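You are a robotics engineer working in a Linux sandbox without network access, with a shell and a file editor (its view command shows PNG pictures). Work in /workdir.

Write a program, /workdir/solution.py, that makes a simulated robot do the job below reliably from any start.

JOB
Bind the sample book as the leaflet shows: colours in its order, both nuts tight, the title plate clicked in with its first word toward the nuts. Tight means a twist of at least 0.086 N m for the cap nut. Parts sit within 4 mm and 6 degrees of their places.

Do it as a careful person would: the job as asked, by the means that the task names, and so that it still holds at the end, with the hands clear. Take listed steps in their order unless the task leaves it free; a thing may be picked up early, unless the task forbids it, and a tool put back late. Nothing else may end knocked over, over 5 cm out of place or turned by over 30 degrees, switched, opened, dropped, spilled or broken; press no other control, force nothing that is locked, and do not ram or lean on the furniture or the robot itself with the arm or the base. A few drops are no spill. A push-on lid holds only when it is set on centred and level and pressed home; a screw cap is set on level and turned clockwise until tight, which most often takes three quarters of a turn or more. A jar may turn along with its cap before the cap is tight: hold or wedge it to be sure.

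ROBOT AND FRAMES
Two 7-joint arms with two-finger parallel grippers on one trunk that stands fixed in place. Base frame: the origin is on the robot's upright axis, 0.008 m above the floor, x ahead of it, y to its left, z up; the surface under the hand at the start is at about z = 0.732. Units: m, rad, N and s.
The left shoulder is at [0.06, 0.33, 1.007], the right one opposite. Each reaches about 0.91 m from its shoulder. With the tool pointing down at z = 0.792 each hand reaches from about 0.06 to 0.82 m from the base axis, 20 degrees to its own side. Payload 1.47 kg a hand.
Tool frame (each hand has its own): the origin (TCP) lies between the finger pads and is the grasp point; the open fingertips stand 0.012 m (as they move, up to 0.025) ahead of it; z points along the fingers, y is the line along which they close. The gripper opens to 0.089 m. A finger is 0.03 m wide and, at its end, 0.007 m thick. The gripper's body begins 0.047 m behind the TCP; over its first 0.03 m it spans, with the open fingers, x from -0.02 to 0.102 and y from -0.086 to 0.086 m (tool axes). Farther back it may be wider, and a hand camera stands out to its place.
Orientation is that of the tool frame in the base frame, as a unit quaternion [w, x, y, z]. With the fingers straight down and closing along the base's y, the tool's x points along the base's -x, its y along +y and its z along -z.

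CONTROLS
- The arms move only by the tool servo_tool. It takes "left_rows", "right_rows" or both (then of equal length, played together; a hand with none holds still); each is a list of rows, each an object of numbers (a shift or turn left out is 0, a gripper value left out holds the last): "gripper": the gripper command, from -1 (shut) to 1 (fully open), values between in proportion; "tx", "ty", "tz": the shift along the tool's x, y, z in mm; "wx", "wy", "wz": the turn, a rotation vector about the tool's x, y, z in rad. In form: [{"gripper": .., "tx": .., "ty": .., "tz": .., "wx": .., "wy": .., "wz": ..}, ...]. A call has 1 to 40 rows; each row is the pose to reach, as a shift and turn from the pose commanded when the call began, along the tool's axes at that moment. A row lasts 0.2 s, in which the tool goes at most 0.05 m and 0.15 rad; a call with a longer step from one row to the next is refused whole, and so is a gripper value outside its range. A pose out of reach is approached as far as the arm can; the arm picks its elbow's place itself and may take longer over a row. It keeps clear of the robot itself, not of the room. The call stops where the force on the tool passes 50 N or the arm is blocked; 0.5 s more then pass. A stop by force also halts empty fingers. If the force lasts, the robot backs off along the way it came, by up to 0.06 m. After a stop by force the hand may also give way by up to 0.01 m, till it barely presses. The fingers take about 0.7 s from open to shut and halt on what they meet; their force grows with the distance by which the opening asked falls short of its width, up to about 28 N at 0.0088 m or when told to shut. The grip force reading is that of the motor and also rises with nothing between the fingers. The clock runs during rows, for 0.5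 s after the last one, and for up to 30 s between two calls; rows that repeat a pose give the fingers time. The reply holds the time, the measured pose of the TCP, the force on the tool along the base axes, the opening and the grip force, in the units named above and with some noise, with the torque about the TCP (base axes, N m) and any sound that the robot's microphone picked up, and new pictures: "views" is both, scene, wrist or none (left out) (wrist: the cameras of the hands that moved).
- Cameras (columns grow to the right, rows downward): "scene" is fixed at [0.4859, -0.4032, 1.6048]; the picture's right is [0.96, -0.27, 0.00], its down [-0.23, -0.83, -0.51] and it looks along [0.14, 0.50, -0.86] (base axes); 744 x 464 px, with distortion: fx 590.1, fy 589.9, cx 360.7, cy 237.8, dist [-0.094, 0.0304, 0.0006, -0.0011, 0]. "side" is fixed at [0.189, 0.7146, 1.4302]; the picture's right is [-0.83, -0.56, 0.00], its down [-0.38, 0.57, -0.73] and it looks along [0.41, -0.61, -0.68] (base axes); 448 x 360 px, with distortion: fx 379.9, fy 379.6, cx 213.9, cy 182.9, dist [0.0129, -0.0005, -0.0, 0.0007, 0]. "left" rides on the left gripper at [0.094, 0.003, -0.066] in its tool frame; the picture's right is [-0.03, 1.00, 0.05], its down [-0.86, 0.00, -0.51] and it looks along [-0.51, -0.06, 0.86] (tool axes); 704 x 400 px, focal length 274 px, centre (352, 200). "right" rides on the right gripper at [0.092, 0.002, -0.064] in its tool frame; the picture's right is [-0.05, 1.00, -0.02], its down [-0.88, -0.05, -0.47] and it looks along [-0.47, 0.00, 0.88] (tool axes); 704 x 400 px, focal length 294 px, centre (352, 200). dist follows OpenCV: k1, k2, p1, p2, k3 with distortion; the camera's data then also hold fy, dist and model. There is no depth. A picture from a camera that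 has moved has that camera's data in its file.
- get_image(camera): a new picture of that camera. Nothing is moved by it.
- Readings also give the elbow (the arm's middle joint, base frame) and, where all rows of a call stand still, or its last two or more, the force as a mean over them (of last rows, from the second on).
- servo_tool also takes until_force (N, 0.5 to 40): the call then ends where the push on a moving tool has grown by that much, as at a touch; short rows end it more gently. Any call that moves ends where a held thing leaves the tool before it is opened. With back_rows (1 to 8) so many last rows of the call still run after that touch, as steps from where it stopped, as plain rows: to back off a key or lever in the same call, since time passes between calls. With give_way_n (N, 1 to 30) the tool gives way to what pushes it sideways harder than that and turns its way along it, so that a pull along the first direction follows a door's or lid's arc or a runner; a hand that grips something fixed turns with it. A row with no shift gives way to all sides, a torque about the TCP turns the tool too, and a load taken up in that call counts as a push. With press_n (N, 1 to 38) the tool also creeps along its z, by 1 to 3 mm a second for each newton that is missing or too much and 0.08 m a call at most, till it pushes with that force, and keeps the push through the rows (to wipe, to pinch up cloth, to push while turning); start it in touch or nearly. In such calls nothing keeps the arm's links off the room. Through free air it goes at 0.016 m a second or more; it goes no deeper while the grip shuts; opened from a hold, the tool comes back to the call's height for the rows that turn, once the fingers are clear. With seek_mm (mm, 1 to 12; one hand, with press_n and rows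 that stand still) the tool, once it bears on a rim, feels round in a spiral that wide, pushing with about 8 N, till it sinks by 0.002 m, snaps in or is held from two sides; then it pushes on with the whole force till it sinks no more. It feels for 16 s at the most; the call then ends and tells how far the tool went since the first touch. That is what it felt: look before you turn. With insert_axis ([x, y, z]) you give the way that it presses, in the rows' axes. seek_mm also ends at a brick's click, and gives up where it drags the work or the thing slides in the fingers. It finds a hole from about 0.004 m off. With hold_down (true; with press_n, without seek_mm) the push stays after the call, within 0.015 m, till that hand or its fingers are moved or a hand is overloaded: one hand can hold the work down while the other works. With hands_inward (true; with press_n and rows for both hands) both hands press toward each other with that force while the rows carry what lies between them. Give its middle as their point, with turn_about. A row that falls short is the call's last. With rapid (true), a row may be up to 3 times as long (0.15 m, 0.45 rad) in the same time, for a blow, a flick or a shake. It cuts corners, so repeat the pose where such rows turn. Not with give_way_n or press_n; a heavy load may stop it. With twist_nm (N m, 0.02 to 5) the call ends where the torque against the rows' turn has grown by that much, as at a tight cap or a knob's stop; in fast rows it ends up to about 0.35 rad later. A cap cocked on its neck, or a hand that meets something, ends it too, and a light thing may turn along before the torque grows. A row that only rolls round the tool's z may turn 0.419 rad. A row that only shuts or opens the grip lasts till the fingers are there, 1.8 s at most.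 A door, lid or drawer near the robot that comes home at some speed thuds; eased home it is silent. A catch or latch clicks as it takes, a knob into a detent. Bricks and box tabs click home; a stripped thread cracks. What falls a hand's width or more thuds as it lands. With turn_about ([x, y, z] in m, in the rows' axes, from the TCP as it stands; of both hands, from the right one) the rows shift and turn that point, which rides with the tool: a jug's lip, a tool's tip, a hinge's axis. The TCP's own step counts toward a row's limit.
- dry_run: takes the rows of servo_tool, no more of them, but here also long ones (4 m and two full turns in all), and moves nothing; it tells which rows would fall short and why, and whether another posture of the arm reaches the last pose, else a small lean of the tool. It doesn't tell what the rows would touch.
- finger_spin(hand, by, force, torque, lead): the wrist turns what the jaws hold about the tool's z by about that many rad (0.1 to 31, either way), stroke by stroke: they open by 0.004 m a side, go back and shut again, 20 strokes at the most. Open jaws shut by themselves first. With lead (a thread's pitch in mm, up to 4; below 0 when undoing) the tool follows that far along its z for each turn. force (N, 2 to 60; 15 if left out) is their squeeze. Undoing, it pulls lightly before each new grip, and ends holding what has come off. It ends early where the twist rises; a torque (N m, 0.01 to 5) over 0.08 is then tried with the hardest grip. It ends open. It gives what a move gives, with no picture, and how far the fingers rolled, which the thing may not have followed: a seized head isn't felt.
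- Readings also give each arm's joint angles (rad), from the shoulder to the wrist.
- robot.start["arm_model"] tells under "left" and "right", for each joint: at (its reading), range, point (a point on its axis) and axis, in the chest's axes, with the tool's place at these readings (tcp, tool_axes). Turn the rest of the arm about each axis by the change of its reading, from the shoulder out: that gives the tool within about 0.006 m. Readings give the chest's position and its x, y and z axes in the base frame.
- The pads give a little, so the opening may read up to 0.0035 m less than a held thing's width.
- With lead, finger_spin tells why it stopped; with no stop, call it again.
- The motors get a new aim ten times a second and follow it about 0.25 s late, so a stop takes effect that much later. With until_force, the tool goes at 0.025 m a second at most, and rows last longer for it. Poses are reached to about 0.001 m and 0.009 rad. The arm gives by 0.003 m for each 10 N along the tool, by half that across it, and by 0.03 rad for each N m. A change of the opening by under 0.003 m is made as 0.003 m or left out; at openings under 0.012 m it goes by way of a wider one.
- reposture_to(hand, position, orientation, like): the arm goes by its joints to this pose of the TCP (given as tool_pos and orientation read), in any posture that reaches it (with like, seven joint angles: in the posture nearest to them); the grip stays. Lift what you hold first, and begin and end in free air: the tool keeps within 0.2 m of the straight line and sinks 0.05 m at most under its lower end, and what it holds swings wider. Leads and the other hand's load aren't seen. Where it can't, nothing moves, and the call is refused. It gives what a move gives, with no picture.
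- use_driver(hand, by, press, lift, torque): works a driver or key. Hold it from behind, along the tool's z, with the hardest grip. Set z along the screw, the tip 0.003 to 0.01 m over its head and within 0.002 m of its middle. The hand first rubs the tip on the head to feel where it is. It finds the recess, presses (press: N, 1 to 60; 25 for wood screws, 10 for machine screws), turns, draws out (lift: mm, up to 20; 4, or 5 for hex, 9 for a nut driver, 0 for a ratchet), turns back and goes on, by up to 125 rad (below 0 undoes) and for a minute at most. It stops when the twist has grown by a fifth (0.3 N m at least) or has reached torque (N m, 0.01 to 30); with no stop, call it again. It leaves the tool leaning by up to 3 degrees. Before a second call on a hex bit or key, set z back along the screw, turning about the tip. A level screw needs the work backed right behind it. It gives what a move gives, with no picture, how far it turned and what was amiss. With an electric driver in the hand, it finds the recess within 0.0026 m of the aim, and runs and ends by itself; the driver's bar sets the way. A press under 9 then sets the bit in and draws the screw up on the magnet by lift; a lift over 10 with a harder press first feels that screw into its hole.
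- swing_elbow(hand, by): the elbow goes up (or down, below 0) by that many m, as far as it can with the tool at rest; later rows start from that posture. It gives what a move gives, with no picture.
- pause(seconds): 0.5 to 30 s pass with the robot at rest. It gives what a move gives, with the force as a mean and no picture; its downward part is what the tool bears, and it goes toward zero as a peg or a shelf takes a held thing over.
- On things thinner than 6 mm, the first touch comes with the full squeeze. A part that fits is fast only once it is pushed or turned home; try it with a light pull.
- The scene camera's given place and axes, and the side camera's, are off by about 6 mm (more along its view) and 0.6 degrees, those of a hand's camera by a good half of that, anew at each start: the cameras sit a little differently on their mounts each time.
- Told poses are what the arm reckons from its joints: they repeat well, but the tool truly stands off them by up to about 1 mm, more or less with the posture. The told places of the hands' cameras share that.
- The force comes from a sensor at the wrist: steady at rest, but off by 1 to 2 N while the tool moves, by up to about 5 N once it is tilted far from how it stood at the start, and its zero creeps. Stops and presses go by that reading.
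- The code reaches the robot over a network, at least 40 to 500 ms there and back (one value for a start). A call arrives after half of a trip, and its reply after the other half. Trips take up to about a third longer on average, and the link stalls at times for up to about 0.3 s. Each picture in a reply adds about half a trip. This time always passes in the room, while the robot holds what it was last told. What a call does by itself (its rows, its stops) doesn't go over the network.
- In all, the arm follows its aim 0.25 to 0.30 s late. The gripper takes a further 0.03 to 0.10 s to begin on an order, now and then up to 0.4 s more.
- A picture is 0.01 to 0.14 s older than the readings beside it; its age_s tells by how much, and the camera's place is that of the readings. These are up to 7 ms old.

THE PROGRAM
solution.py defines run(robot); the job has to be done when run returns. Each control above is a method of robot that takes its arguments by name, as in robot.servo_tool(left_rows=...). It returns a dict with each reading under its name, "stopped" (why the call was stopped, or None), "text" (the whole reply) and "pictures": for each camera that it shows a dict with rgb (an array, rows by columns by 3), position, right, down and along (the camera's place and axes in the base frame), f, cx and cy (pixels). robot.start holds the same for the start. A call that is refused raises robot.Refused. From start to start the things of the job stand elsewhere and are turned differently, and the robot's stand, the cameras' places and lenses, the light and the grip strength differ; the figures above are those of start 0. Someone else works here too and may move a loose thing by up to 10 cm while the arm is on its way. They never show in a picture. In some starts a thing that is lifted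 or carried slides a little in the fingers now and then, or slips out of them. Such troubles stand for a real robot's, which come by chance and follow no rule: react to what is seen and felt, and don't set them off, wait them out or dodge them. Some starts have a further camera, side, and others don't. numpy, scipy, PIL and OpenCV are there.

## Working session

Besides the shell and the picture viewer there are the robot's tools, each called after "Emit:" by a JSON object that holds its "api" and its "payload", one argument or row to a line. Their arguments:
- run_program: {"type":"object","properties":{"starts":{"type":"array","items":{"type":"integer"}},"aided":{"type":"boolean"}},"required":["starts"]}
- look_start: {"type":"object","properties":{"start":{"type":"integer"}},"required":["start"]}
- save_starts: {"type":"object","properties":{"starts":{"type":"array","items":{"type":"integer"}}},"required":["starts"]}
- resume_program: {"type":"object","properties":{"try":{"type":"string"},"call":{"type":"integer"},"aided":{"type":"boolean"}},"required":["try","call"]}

Start 0 reads:
time_s: 0.0
left_tool_pos: [0.4604, 0.1822, 1.0167]
left_orientation: [0.0, 0.0, 1.0, 0.0]
left_force: [0.0, 0.0, 0.0]
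left_wrist_torque: [0.0, 0.0, 0.0]
left_width: 0.0888
left_finger_force: 0.0
left_joint angles: [1.337, -0.283, -0.883, 2.075, -0.229, 1.257, -2.595]
left_elbow: [0.0882, 0.388, 1.2981]
right_tool_pos: [0.4209, -0.1923, 1.0414]
right_orientation: [0.0, 0.0, 1.0, 0.0]
right_force: [0.0, 0.0, 0.0]
right_wrist_torque: [0.0, 0.0, 0.0]
right_width: 0.0888
right_finger_force: 0.0
right_joint angles: [1.147, -0.412, -0.653, 2.14, -0.251, 1.344, -2.548]
right_elbow: [0.0562, -0.4152, 1.2921]
chest position: [0.0, -0.0001, 1.007]
chest axes: [[1.0, -0.0002, 0.0], [0.0002, 1.0, 0.0], [0.0, 0.0, 1.0]]
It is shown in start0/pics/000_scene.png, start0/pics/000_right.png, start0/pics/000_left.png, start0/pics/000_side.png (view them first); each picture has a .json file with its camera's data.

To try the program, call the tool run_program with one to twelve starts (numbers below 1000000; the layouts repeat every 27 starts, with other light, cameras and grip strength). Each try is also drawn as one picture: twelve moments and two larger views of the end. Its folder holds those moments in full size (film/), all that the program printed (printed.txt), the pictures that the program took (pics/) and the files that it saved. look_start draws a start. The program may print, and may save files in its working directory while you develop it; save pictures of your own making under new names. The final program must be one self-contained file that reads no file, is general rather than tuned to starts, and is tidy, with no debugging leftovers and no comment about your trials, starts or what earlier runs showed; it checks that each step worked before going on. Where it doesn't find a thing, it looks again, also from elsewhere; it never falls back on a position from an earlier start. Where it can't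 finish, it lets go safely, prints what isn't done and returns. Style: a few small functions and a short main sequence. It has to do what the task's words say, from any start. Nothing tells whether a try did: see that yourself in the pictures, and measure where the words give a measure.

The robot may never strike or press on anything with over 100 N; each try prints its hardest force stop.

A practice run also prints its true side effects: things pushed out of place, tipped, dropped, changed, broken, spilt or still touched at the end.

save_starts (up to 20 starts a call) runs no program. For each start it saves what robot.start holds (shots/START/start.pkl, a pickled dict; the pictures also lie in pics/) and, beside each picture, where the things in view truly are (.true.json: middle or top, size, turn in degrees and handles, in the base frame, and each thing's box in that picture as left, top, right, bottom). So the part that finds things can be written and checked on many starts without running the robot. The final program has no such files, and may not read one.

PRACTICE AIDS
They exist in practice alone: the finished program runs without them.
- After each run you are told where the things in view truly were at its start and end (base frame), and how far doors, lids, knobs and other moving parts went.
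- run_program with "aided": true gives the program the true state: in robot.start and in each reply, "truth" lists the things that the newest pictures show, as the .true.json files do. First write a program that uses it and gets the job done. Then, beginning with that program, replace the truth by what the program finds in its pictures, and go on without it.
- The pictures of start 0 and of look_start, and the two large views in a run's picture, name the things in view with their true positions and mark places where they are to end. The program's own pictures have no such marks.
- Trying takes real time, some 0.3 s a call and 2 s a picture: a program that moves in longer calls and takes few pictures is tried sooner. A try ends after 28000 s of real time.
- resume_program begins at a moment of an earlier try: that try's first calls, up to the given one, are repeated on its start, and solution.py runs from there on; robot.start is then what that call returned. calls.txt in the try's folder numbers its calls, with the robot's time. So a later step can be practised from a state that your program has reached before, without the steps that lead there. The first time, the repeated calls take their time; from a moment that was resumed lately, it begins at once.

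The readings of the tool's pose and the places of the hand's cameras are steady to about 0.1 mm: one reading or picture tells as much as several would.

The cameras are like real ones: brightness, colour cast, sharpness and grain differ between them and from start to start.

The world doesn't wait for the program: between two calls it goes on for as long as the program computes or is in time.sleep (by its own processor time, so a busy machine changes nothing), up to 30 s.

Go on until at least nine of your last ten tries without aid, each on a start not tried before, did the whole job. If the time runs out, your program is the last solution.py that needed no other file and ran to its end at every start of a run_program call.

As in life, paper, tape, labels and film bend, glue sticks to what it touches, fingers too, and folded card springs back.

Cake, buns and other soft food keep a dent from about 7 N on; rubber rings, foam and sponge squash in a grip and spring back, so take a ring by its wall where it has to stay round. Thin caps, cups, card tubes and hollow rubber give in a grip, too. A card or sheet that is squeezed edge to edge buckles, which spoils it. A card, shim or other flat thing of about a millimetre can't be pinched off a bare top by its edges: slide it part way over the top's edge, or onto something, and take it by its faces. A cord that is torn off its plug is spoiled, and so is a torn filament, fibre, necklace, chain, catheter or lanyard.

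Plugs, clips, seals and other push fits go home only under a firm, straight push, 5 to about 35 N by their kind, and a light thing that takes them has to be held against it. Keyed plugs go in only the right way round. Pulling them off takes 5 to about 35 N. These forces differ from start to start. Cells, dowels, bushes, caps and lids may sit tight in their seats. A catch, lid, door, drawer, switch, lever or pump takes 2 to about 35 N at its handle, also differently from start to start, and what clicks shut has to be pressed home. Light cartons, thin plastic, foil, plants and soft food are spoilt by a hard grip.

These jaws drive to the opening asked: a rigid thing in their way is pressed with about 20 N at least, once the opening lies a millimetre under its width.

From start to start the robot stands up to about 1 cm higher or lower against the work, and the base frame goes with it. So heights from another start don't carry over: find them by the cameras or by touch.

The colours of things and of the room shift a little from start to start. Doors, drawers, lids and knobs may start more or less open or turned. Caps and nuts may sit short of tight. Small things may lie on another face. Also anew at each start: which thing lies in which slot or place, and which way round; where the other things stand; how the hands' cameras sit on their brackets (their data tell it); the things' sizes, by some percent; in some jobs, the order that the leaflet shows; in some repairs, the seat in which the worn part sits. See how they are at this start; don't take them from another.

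```bash
cd /workdir; ls -laR . | head -50; cat start0/pics/*.json; nproc; free -g; python3 -c "import cv2, scipy, numpy, sys; print(cv2.__version__, scipy.__version__, numpy.__version__, sys.version)"
```

```text
.:
total 16
drwxr-xr-x  4 agent agent 4096 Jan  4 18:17 .
drwxr-xr-x 22 root  root  4096 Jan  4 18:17 ..
drwxr-xr-x  2 agent agent 4096 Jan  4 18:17 pics
drwxr-xr-x  3 agent agent 4096 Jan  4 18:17 start0

./pics:
total 8
drwxr-xr-x 2 agent agent 4096 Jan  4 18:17 .
drwxr-xr-x 4 agent agent 4096 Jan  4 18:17 ..

./start0:
total 12
drwxr-xr-x 3 agent agent 4096 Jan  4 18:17 .
drwxr-xr-x 4 agent agent 4096 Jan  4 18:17 ..
drwxr-xr-x 2 agent agent 4096 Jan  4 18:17 pics

./start0/pics:
total 1556
drwxr-xr-x 2 agent agent   4096 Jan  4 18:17 .
drwxr-xr-x 3 agent agent   4096 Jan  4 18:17 ..
-rw-r--r-- 1 agent agent    195 Jan  1  1970 000_left.json
-rw-r--r-- 1 agent agent 374247 Jan  1  1970 000_left.png
-rw-r--r-- 1 agent agent    199 Jan  1  1970 000_right.json
-rw-r--r-- 1 agent agent 354006 Jan  1  1970 000_right.png
-rw-r--r-- 1 agent agent    277 Jan  1  1970 000_scene.json
-rw-r--r-- 1 agent agent 562334 Jan  1  1970 000_scene.png
-rw-r--r-- 1 agent agent    274 Jan  1  1970 000_side.json
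-rw-r--r-- 1 agent agent 268655 Jan  1  1970 000_side.png
{"position": [0.3671, 0.1851, 1.0821], "right": [0.028, 0.9982, -0.0521], "down": [0.8586, 0.0027, 0.5127], "along": [0.512, -0.059, -0.857], "f": 274.5, "cx": 352.0, "cy": 200.0, "age_s": 0.044}{"position": [0.3287, -0.1893, 1.1062], "right": [0.0461, 0.9988, 0.0199], "down": [0.8812, -0.0501, 0.4701], "along": [0.4705, -0.0041, -0.8824], "f": 293.9, "cx": 352.0, "cy": 200.0, "age_s": 0.04}{"position": [0.4859, -0.4032, 1.6048], "right": [0.9637, -0.2671, 0.0], "down": [-0.2291, -0.8268, -0.5138], "along": [0.1372, 0.4951, -0.8579], "f": 590.1, "cx": 360.7, "cy": 237.8, "fy": 589.9, "dist": [-0.094, 0.0304, 0.0006, -0.0011, 0], "model": "radial", "age_s": 0.098}{"position": [0.189, 0.7146, 1.4302], "right": [-0.8314, -0.5557, 0.0], "down": [-0.3794, 0.5678, -0.7305], "along": [0.4059, -0.6074, -0.6829], "f": 379.9, "cx": 213.9, "cy": 182.9, "fy": 379.6, "dist": [0.0129, -0.0005, -0.0, 0.0007, 0], "model": "radial", "age_s": 0.112}2
               total        used        free      shared  buff/cache   available
Mem:               3           0           3           0           0           3
Swap:              0           0           0
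4.12.0 1.16.1 2.3.5 3.13.15 (main, Aug  5 2026, 12:25:43) [GCC 15.3.0]
```

View /workdir/start0/pics/000_scene.png

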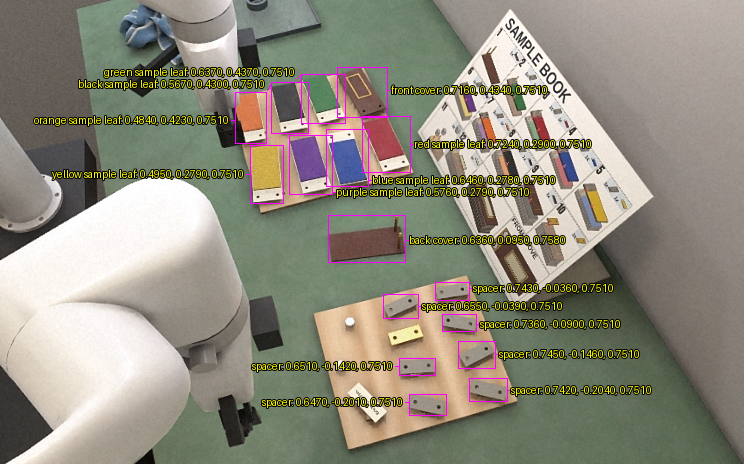

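View /workdir/start0/pics/000_right.png

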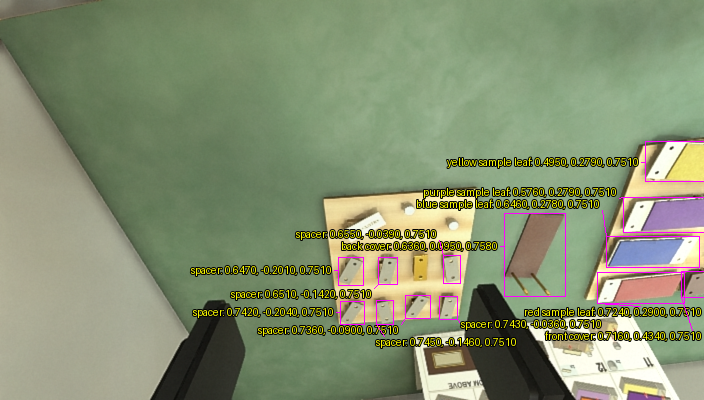

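View /workdir/start0/pics/000_left.png

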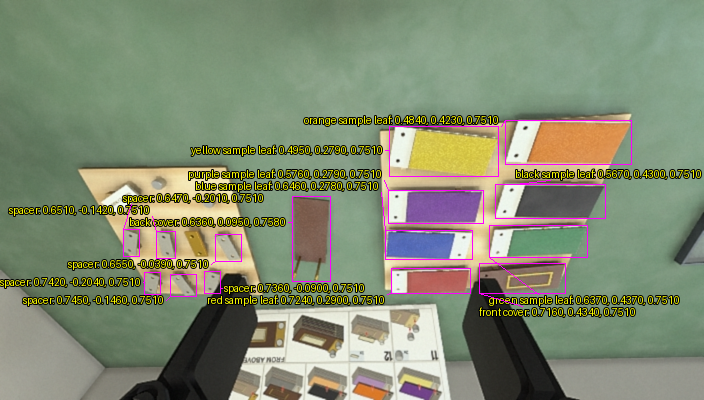

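View /workdir/start0/pics/000_side.png

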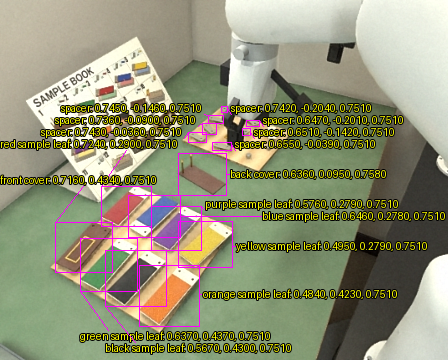

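Emit:
{"api": "save_starts", "payload": {
  "starts": [0,1,2,3,4,5,6,7,8,9,10,11,12,13,14,15,16,17,18,19]
}}

```text
shots/0: start.pkl, pics/000_scene.true.json, pics/000_right.true.json, pics/000_left.true.json, pics/000_side.true.json
shots/1: start.pkl, pics/000_scene.true.json, pics/000_right.true.json, pics/000_left.true.json, pics/000_side.true.json
shots/2: start.pkl, pics/000_scene.true.json, pics/000_right.true.json, pics/000_left.true.json, pics/000_side.true.json
shots/3: start.pkl, pics/000_scene.true.json, pics/000_right.true.json, pics/000_left.true.json, pics/000_side.true.json
shots/4: start.pkl, pics/000_scene.true.json, pics/000_right.true.json, pics/000_left.true.json, pics/000_side.true.json
shots/5: start.pkl, pics/000_scene.true.json, pics/000_right.true.json, pics/000_left.true.json, pics/000_side.true.json
shots/6: start.pkl, pics/000_scene.true.json, pics/000_right.true.json, pics/000_left.true.json, pics/000_side.true.json
shots/7: start.pkl, pics/000_scene.true.json, pics/000_right.true.json, pics/000_left.true.json, pics/000_side.true.json
shots/8: start.pkl, pics/000_scene.true.json, pics/000_right.true.json, pics/000_left.true.json, pics/000_side.true.json
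shots/9: start.pkl, pics/000_scene.true.json, pics/000_right.true.json, pics/000_left.true.json, pics/000_side.true.json
shots/10: start.pkl, pics/000_scene.true.json, pics/000_right.true.json, pics/000_left.true.json, pics/000_side.true.json
shots/11: start.pkl, pics/000_scene.true.json, pics/000_right.true.json, pics/000_left.true.json, pics/000_side.true.json
shots/12: start.pkl, pics/000_scene.true.json, pics/000_right.true.json, pics/000_left.true.json, pics/000_side.true.json
shots/13: start.pkl, pics/000_scene.true.json, pics/000_right.true.json, pics/000_left.true.json, pics/000_side.true.json
shots/14: start.pkl, pics/000_scene.true.json, pics/000_right.true.json, pics/000_left.true.json, pics/000_side.true.json
shots/15: start.pkl, pics/000_scene.true.json, pics/000_right.true.json, pics/000_left.true.json, pics/000_side.true.json
shots/16: start.pkl, pics/000_scene.true.json, pics/000_right.true.json, pics/000_left.true.json, pics/000_side.true.json
shots/17: start.pkl, pics/000_scene.true.json, pics/000_right.true.json, pics/000_left.true.json, pics/000_side.true.json
shots/18: start.pkl, pics/000_scene.true.json, pics/000_right.true.json, pics/000_left.true.json, pics/000_side.true.json
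shots/19: start.pkl, pics/000_scene.true.json, pics/000_right.true.json, pics/000_left.true.json, pics/000_side.true.json
```

Emit:
{"api": "save_starts", "payload": {
  "starts": [20,21,22,23,24,25,26,27,28,29,30,31,32,33,34,35,36,37,38,39]
}}

```text
shots/20: start.pkl, pics/000_scene.true.json, pics/000_right.true.json, pics/000_left.true.json, pics/000_side.true.json
shots/21: start.pkl, pics/000_scene.true.json, pics/000_right.true.json, pics/000_left.true.json, pics/000_side.true.json
shots/22: start.pkl, pics/000_scene.true.json, pics/000_right.true.json, pics/000_left.true.json, pics/000_side.true.json
shots/23: start.pkl, pics/000_scene.true.json, pics/000_right.true.json, pics/000_left.true.json, pics/000_side.true.json
shots/24: start.pkl, pics/000_scene.true.json, pics/000_right.true.json, pics/000_left.true.json, pics/000_side.true.json
shots/25: start.pkl, pics/000_scene.true.json, pics/000_right.true.json, pics/000_left.true.json, pics/000_side.true.json
shots/26: start.pkl, pics/000_scene.true.json, pics/000_right.true.json, pics/000_left.true.json, pics/000_side.true.json
shots/27: start.pkl, pics/000_scene.true.json, pics/000_right.true.json, pics/000_left.true.json, pics/000_side.true.json
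shots/28: start.pkl, pics/000_scene.true.json, pics/000_right.true.json, pics/000_left.true.json, pics/000_side.true.json
shots/29: start.pkl, pics/000_scene.true.json, pics/000_right.true.json, pics/000_left.true.json, pics/000_side.true.json
shots/30: start.pkl, pics/000_scene.true.json, pics/000_right.true.json, pics/000_left.true.json, pics/000_side.true.json
shots/31: start.pkl, pics/000_scene.true.json, pics/000_right.true.json, pics/000_left.true.json, pics/000_side.true.json
shots/32: start.pkl, pics/000_scene.true.json, pics/000_right.true.json, pics/000_left.true.json, pics/000_side.true.json
shots/33: start.pkl, pics/000_scene.true.json, pics/000_right.true.json, pics/000_left.true.json, pics/000_side.true.json
shots/34: start.pkl, pics/000_scene.true.json, pics/000_right.true.json, pics/000_left.true.json, pics/000_side.true.json
shots/35: start.pkl, pics/000_scene.true.json, pics/000_right.true.json, pics/000_left.true.json, pics/000_side.true.json
shots/36: start.pkl, pics/000_scene.true.json, pics/000_right.true.json, pics/000_left.true.json, pics/000_side.true.json
shots/37: start.pkl, pics/000_scene.true.json, pics/000_right.true.json, pics/000_left.true.json, pics/000_side.true.json
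shots/38: start.pkl, pics/000_scene.true.json, pics/000_right.true.json, pics/000_left.true.json, pics/000_side.true.json
shots/39: start.pkl, pics/000_scene.true.json, pics/000_right.true.json, pics/000_left.true.json, pics/000_side.true.json
```

```bash
cd /workdir; ls shots/0/pics; cat shots/0/pics/000_scene.true.json; echo; python3 -c "
import pickle
s=pickle.load(open('shots/0/start.pkl','rb'))
for k,v in s.items():
    if k=='pictures':
        for c,p in v.items(): print(c,{a:(b if a!='rgb' else b.shape) for a,b in p.items()})
    else: print(k,repr(v))
"
```

```text
000_left.json
000_left.png
000_left.true.json
000_right.json
000_right.png
000_right.true.json
000_scene.json
000_scene.png
000_scene.true.json
000_side.json
000_side.png
000_side.true.json
{"time_s": 0.0, "things": [{"name": "back cover", "centre": [0.636, 0.095, 0.758], "size": [0.127, 0.054, 0.052], "yaw": 173.0, "tilt": 0, "foot_top_z": [0.732, 0.784], "box": [328, 215, 405, 262]}, {"name": "green sample leaf", "centre": [0.637, 0.437, 0.751], "size": [0.125, 0.052, 0.005], "yaw": 95.0, "tilt": 0, "foot_top_z": [0.748, 0.753], "box": [301, 74, 345, 123]}, {"name": "spacer", "centre": [0.655, -0.039, 0.751], "size": [0.021, 0.052, 0.003], "yaw": 101.0, "tilt": 0, "foot_top_z": [0.75, 0.753], "box": [383, 294, 418, 318]}, {"name": "red sample leaf", "centre": [0.724, 0.29, 0.751], "size": [0.125, 0.052, 0.005], "yaw": 94.0, "tilt": 0, "foot_top_z": [0.748, 0.753], "box": [362, 116, 410, 172]}, {"name": "spacer", "centre": [0.742, -0.204, 0.751], "size": [0.021, 0.052, 0.003], "yaw": -119.0, "tilt": 0, "foot_top_z": [0.75, 0.753], "box": [469, 378, 507, 401]}, {"name": "blue sample leaf", "centre": [0.646, 0.278, 0.751], "size": [0.125, 0.052, 0.005], "yaw": -92.0, "tilt": 0, "foot_top_z": [0.748,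 0.753], "box": [326, 129, 368, 186]}, {"name": "spacer", "centre": [0.651, -0.142, 0.751], "size": [0.021, 0.052, 0.003], "yaw": -101.0, "tilt": 0, "foot_top_z": [0.75, 0.753], "box": [399, 358, 435, 375]}, {"name": "yellow sample leaf", "centre": [0.495, 0.279, 0.751], "size": [0.125, 0.052, 0.005], "yaw": 83.0, "tilt": 0, "foot_top_z": [0.748, 0.753], "box": [250, 145, 283, 203]}, {"name": "spacer", "centre": [0.647, -0.201, 0.751], "size": [0.021, 0.052, 0.003], "yaw": -117.0, "tilt": 0, "foot_top_z": [0.75, 0.753], "box": [409, 394, 446, 415]}, {"name": "purple sample leaf", "centre": [0.576, 0.279, 0.751], "size": [0.125, 0.052, 0.005], "yaw": 91.0, "tilt": 0, "foot_top_z": [0.748, 0.753], "box": [289, 135, 332, 194]}, {"name": "spacer", "centre": [0.743, -0.036, 0.751], "size": [0.021, 0.052, 0.003], "yaw": 85.0, "tilt": 0, "foot_top_z": [0.75, 0.753], "box": [435, 282, 469, 300]}, {"name": "orange sample leaf", "centre": [0.484, 0.423, 0.751], "size": [0.125, 0.052, 0.005], "yaw": 88.0, "tilt": 0, "foot_top_z": [0.748, 0.753], "box": [235, 92, 266, 143]}, {"name": "spacer", "centre": [0.736, -0.09, 0.751], "size": [0.021, 0.052, 0.003], "yaw": 65.0, "tilt": 0, "foot_top_z": [0.75, 0.753], "box": [442, 314, 476, 331]}, {"name": "black sample leaf", "centre": [0.567, 0.43, 0.751], "size": [0.125, 0.052, 0.005], "yaw": 90.0, "tilt": 0, "foot_top_z": [0.748, 0.753], "box": [271, 82, 308, 133]}, {"name": "spacer", "centre": [0.745, -0.146, 0.751], "size": [0.021, 0.052, 0.003], "yaw": -78.0, "tilt": 0, "foot_top_z": [0.75, 0.753], "box": [458, 341, 495, 368]}, {"name": "front cover", "centre": [0.716, 0.434, 0.751], "size": [0.127, 0.054, 0.006], "yaw": 99.0, "tilt": 0, "foot_top_z": [0.748, 0.754], "box": [337, 67, 387, 117]}]}
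stopped None
text 'time_s: 0.0\nleft_tool_pos: [0.4604, 0.1822, 1.0167]\nleft_orientation: [0.0, 0.0, 1.0, 0.0]\nleft_force: [0.0, 0.0, 0.0]\nleft_wrist_torque: [0.0, 0.0, 0.0]\nleft_width: 0.0888\nleft_finger_force: 0.0\nleft_joint angles: [1.337, -0.283, -0.883, 2.075, -0.229, 1.257, -2.595]\nleft_elbow: [0.0882, 0.388, 1.2981]\nright_tool_pos: [0.4209, -0.1923, 1.0414]\nright_orientation: [0.0, 0.0, 1.0, 0.0]\nright_force: [0.0, 0.0, 0.0]\nright_wrist_torque: [0.0, 0.0, 0.0]\nright_width: 0.0888\nright_finger_force: 0.0\nright_joint angles: [1.147, -0.412, -0.653, 2.14, -0.251, 1.344, -2.548]\nright_elbow: [0.0562, -0.4152, 1.2921]\nchest position: [0.0, -0.0001, 1.007]\nchest axes: [[1.0, -0.0002, 0.0], [0.0002, 1.0, 0.0], [0.0, 0.0, 1.0]]'
time_s 0.0
left_tool_pos [0.4604, 0.1822, 1.0167]
left_orientation [0.0, 0.0, 1.0, 0.0]
left_force [0.0, 0.0, 0.0]
left_wrist_torque [0.0, 0.0, 0.0]
left_width 0.0888
left_finger_force 0.0
left_joint angles [1.337, -0.283, -0.883, 2.075, -0.229, 1.257, -2.595]
left_elbow [0.0882, 0.388, 1.2981]
right_tool_pos [0.4209, -0.1923, 1.0414]
right_orientation [0.0, 0.0, 1.0, 0.0]
right_force [0.0, 0.0, 0.0]
right_wrist_torque [0.0, 0.0, 0.0]
right_width 0.0888
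right_finger_force 0.0
right_joint angles [1.147, -0.412, -0.653, 2.14, -0.251, 1.344, -2.548]
right_elbow [0.0562, -0.4152, 1.2921]
chest position [0.0, -0.0001, 1.007]
chest axes [[1.0, -0.0002, 0.0], [0.0002, 1.0, 0.0], [0.0, 0.0, 1.0]]
scene {'position': array([ 0.4859, -0.4032,  1.6048]), 'right': array([ 0.9637, -0.2671,  0.    ]), 'down': array([-0.2291, -0.8268, -0.5138]), 'along': array([ 0.1372,  0.4951, -0.8579]), 'f': 590.1, 'cx': 360.7, 'cy': 237.8, 'fy': 589.9, 'dist': array([-0.094 ,  0.0304,  0.0006, -0.0011,  0.    ]), 'model': 'radial', 'age_s': 0.098, 'rgb': (464, 744, 3)}
right {'position': array([ 0.3287, -0.1893,  1.1062]), 'right': array([0.0461, 0.9988, 0.0199]), 'down': array([ 0.8812, -0.0501,  0.4701]), 'along': array([ 0.4705, -0.0041, -0.8824]), 'f': 293.9, 'cx': 352.0, 'cy': 200.0, 'age_s': 0.04, 'rgb': (400, 704, 3)}
left {'position': array([0.3671, 0.1851, 1.0821]), 'right': array([ 0.028 ,  0.9982, -0.0521]), 'down': array([0.8586, 0.0027, 0.5127]), 'along': array([ 0.512, -0.059, -0.857]), 'f': 274.5, 'cx': 352.0, 'cy': 200.0, 'age_s': 0.044, 'rgb': (400, 704, 3)}
side {'position': array([0.189 , 0.7146, 1.4302]), 'right': array([-0.8314, -0.5557,  0.    ]), 'down': array([-0.3794,  0.5678, -0.7305]), 'along': array([ 0.4059, -0.6074, -0.6829]), 'f': 379.9, 'cx': 213.9, 'cy': 182.9, 'fy': 379.6, 'dist': array([ 0.0129, -0.0005, -0.    ,  0.0007,  0.    ]), 'model': 'radial', 'age_s': 0.112, 'rgb': (360, 448, 3)}
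arm_model {'left': {'at': [1.33762, -0.28222, -0.88401, 2.07502, -0.22864, 1.25664, -2.59565], 'range': [[-3.05433, 3.05433], [-2.02458, 2.05949], [-3.05433, 3.05433], [-0.05236, 3.15905], [-3.05433, 3.05433], [-1.65806, 3.10669], [-3.05433, 3.05433]], 'point': [[0.06, 0.33, 0.0], [0.06, 0.33, 0.0], [0.0411, 0.4094, 0.2814], [0.088, 0.3877, 0.2907], [0.3956, 0.2217, 0.2565], [0.3956, 0.2217, 0.2565], [0.4605, 0.1823, 0.1595]], 'axis': [[0.0, 0.0, -1.0], [0.9729, 0.2311, 0.0], [0.0644, -0.271, -0.9604], [0.4453, 0.8691, -0.2154], [-0.813, 0.4932, 0.3094], [0.5187, 0.855, 0.0001], [0.0003, -0.0003, 1.0]], 'slides': [False, False, False, False, False, False, False], 'tcp': [0.4605, 0.1823, 0.0097], 'tool_axes': [[-1.0, -0.0006, 0.0003], [-0.0006, 1.0, 0.0003], [-0.0003, 0.0003, -1.0]]}, 'right': {'at': [1.14738, -0.41207, -0.65258, 2.1389, -0.25185, 1.34338, -2.54783], 'range': [[-3.05433, 3.05433], [-2.02458, 2.05949], [-3.05433, 3.05433], [-0.05236, 3.15905], [-3.05433, 3.05433], [-1.65806, 3.10669], [-3.05433, 3.05433]], 'point': [[0.06, -0.33, 0.0], [0.06, -0.33, 0.0], [0.0118, -0.437, 0.2685], [0.0566, -0.4152, 0.2852], [0.3579, -0.2349, 0.2813], [0.3579, -0.2349, 0.2813], [0.4209, -0.1923, 0.1843]], 'axis': [[0.0, 0.0, 1.0], [-0.9117, 0.4109, 0.0], [-0.1646, -0.3651, 0.9163], [-0.4957, 0.8337, 0.2432], [0.8073, 0.5456, -0.2248], [-0.5599, 0.8286, 0.0004], [0.0003, 0.0007, -1.0]], 'slides': [False, False, False, False, False, False, False], 'tcp': [0.4209, -0.1922, 0.0345], 'tool_axes': [[-1.0, -0.0005, -0.0003], [-0.0005, 1.0, 0.0007], [0.0003, 0.0007, -1.0]]}}
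```

```bash
cd /workdir; mkdir -p v; cat > util.py <<'E'
import pickle, json, numpy as np, cv2
from PIL import Image
def load(s): return pickle.load(open(f'/workdir/shots/{s}/start.pkl','rb'))
def truth(s):
    out={}
    for c in ['scene','left','right','side']:
        try: t=json.load(open(f'/workdir/shots/{s}/pics/000_{c}.true.json'))
        except FileNotFoundError: continue
        for th in t['things']:
            out[(th['name'],tuple(th.get('centre',th.get('top'))))]=th
    return list(out.values())
def save(name,img,s=1,interp=cv2.INTER_CUBIC):
    if s!=1: img=cv2.resize(img,None,fx=s,fy=s,interpolation=interp)
    Image.fromarray(np.clip(img,0,255).astype(np.uint8)).save('/workdir/v/'+name+'.png')
def grid(imgs,n):
    h=max(i.shape[0] for i in imgs); w=max(i.shape[1] for i in imgs)
    rows=(len(imgs)+n-1)//n
    out=np.zeros((rows*h,n*w,3),np.uint8)
    for k,i in enumerate(imgs):
        if i.ndim==2: i=np.dstack([i]*3)
        out[k//n*h:k//n*h+i.shape[0],k%n*w:k%n*w+i.shape[1]]=i
    return out
E
python3 -c "
from util import *
save('a',grid([load(s)['pictures']['scene']['rgb'] for s in range(6)],2))
save('b',grid([load(s)['pictures']['scene']['rgb'] for s in range(6,12)],2))
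save('c',load(0)['pictures']['scene']['rgb'][0:320,400:670],4)
for s in range(40):
    t=truth(s); L=load(s)
    print(s,[(x['centre'],x['yaw'],x['size']) for x in t if x['name']=='back cover'],len(t),sum(x['name']=='spacer' for x in t),sum('leaf' in x['name'] for x in t), set(x['name'] for x in t if 'leaf' not in x['name']), [x['centre'] for x in t if x['name']=='front cover'])
"
```

```text
0 [([0.636, 0.095, 0.758], 173.0, [0.127, 0.054, 0.052])] 16 7 7 {'front cover', 'back cover', 'spacer'} [[0.716, 0.434, 0.751]]
1 [([0.58, 0.079, 0.767], 142.0, [0.128, 0.054, 0.053])] 16 7 7 {'front cover', 'back cover', 'spacer'} [[0.766, 0.248, 0.761]]
2 [([0.567, 0.151, 0.76], 98.0, [0.125, 0.053, 0.051])] 16 7 7 {'front cover', 'back cover', 'spacer'} [[0.667, 0.365, 0.753]]
3 [([0.661, 0.093, 0.757], 95.0, [0.128, 0.054, 0.052])] 16 7 7 {'front cover', 'back cover', 'spacer'} [[0.767, 0.452, 0.751]]
4 [([0.671, 0.022, 0.777], 63.0, [0.132, 0.056, 0.054])] 16 7 7 {'front cover', 'back cover', 'spacer'} [[0.602, 0.214, 0.771]]
5 [([0.624, 0.144, 0.774], -20.0, [0.13, 0.055, 0.053])] 16 7 7 {'front cover', 'back cover', 'spacer'} [[0.636, 0.304, 0.767]]
6 [([0.614, 0.067, 0.774], 161.0, [0.132, 0.056, 0.054])] 16 7 7 {'front cover', 'back cover', 'spacer'} [[0.578, 0.286, 0.767]]
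7 [([0.554, 0.102, 0.763], 20.0, [0.122, 0.052, 0.05])] 16 7 7 {'front cover', 'back cover', 'spacer'} [[0.595, 0.471, 0.758]]
8 [([0.647, 0.144, 0.76], -49.0, [0.126, 0.054, 0.052])] 16 7 7 {'front cover', 'back cover', 'spacer'} [[0.588, 0.477, 0.755]]
9 [([0.592, 0.166, 0.764], -137.0, [0.122, 0.052, 0.05])] 16 7 7 {'front cover', 'back cover', 'spacer'} [[0.769, 0.509, 0.76]]
10 [([0.636, -0.015, 0.773], 141.0, [0.131, 0.056, 0.054])] 16 7 7 {'front cover', 'back cover', 'spacer'} [[0.599, 0.354, 0.765]]
11 [([0.64, 0.037, 0.773], -103.0, [0.123, 0.052, 0.051])] 16 7 7 {'front cover', 'back cover', 'spacer'} [[0.739, 0.209, 0.768]]
12 [([0.575, 0.051, 0.762], -36.0, [0.123, 0.052, 0.05])] 16 7 7 {'front cover', 'back cover', 'spacer'} [[0.773, 0.352, 0.757]]
13 [([0.61, 0.024, 0.774], -51.0, [0.122, 0.052, 0.05])] 16 7 7 {'front cover', 'back cover', 'spacer'} [[0.655, 0.336, 0.768]]
14 [([0.664, -0.025, 0.765], 9.0, [0.128, 0.054, 0.053])] 16 7 7 {'front cover', 'back cover', 'spacer'} [[0.809, 0.142, 0.759]]
15 [([0.61, 0.092, 0.771], 83.0, [0.126, 0.053, 0.052])] 16 7 7 {'front cover', 'back cover', 'spacer'} [[0.633, 0.455, 0.766]]
16 [([0.609, 0.088, 0.771], -153.0, [0.127, 0.054, 0.052])] 16 7 7 {'front cover', 'back cover', 'spacer'} [[0.539, 0.352, 0.765]]
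17 [([0.662, 0.057, 0.759], -3.0, [0.124, 0.053, 0.051])] 16 7 7 {'front cover', 'back cover', 'spacer'} [[0.732, 0.271, 0.753]]
18 [([0.577, 0.07, 0.77], 15.0, [0.122, 0.052, 0.05])] 16 7 7 {'front cover', 'back cover', 'spacer'} [[0.772, 0.354, 0.764]]
19 [([0.581, 0.07, 0.773], 17.0, [0.126, 0.053, 0.052])] 16 7 7 {'front cover', 'back cover', 'spacer'} [[0.593, 0.306, 0.768]]
20 [([0.608, 0.089, 0.76], -106.0, [0.13, 0.055, 0.053])] 16 7 7 {'front cover', 'back cover', 'spacer'} [[0.721, 0.268, 0.754]]
21 [([0.611, -0.093, 0.772], 2.0, [0.123, 0.052, 0.05])] 16 7 7 {'front cover', 'back cover', 'spacer'} [[0.694, 0.135, 0.767]]
22 [([0.587, 0.142, 0.771], -7.0, [0.124, 0.053, 0.051])] 16 7 7 {'front cover', 'back cover', 'spacer'} [[0.609, 0.271, 0.764]]
23 [([0.554, 0.111, 0.766], -11.0, [0.123, 0.052, 0.05])] 16 7 7 {'front cover', 'back cover', 'spacer'} [[0.654, 0.254, 0.759]]
24 [([0.576, 0.136, 0.777], 155.0, [0.13, 0.055, 0.053])] 16 7 7 {'front cover', 'back cover', 'spacer'} [[0.66, 0.442, 0.77]]
25 [([0.672, 0.038, 0.769], 166.0, [0.126, 0.053, 0.052])] 16 7 7 {'front cover', 'back cover', 'spacer'} [[0.62, 0.454, 0.764]]
26 [([0.545, 0.016, 0.764], 25.0, [0.123, 0.052, 0.051])] 16 7 7 {'front cover', 'back cover', 'spacer'} [[0.6, 0.243, 0.758]]
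27 [([0.636, 0.095, 0.758], 173.0, [0.127, 0.054, 0.052])] 16 7 7 {'front cover', 'back cover', 'spacer'} [[0.716, 0.434, 0.751]]
28 [([0.58, 0.079, 0.767], 142.0, [0.128, 0.054, 0.053])] 16 7 7 {'front cover', 'back cover', 'spacer'} [[0.766, 0.248, 0.761]]
29 [([0.567, 0.151, 0.76], 98.0, [0.125, 0.053, 0.051])] 16 7 7 {'front cover', 'back cover', 'spacer'} [[0.667, 0.365, 0.753]]
30 [([0.661, 0.093, 0.757], 95.0, [0.128, 0.054, 0.052])] 16 7 7 {'front cover', 'back cover', 'spacer'} [[0.767, 0.452, 0.751]]
31 [([0.671, 0.022, 0.777], 63.0, [0.132, 0.056, 0.054])] 16 7 7 {'front cover', 'back cover', 'spacer'} [[0.602, 0.214, 0.771]]
32 [([0.624, 0.144, 0.774], -20.0, [0.13, 0.055, 0.053])] 16 7 7 {'front cover', 'back cover', 'spacer'} [[0.636, 0.304, 0.767]]
33 [([0.614, 0.067, 0.774], 161.0, [0.132, 0.056, 0.054])] 16 7 7 {'front cover', 'back cover', 'spacer'} [[0.578, 0.286, 0.767]]
34 [([0.554, 0.102, 0.763], 20.0, [0.122, 0.052, 0.05])] 16 7 7 {'front cover', 'back cover', 'spacer'} [[0.596, 0.471, 0.758]]
35 [([0.647, 0.144, 0.76], -49.0, [0.126, 0.054, 0.052])] 16 7 7 {'front cover', 'back cover', 'spacer'} [[0.588, 0.477, 0.755]]
36 [([0.592, 0.166, 0.764], -137.0, [0.122, 0.052, 0.05])] 16 7 7 {'front cover', 'back cover', 'spacer'} [[0.769, 0.509, 0.76]]
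37 [([0.636, -0.015, 0.773], 141.0, [0.131, 0.056, 0.054])] 16 7 7 {'front cover', 'back cover', 'spacer'} [[0.599, 0.354, 0.765]]
38 [([0.64, 0.037, 0.773], -103.0, [0.123, 0.052, 0.051])] 16 7 7 {'front cover', 'back cover', 'spacer'} [[0.739, 0.209, 0.768]]
39 [([0.575, 0.051, 0.762], -36.0, [0.123, 0.052, 0.05])] 16 7 7 {'front cover', 'back cover', 'spacer'} [[0.773, 0.352, 0.757]]
```

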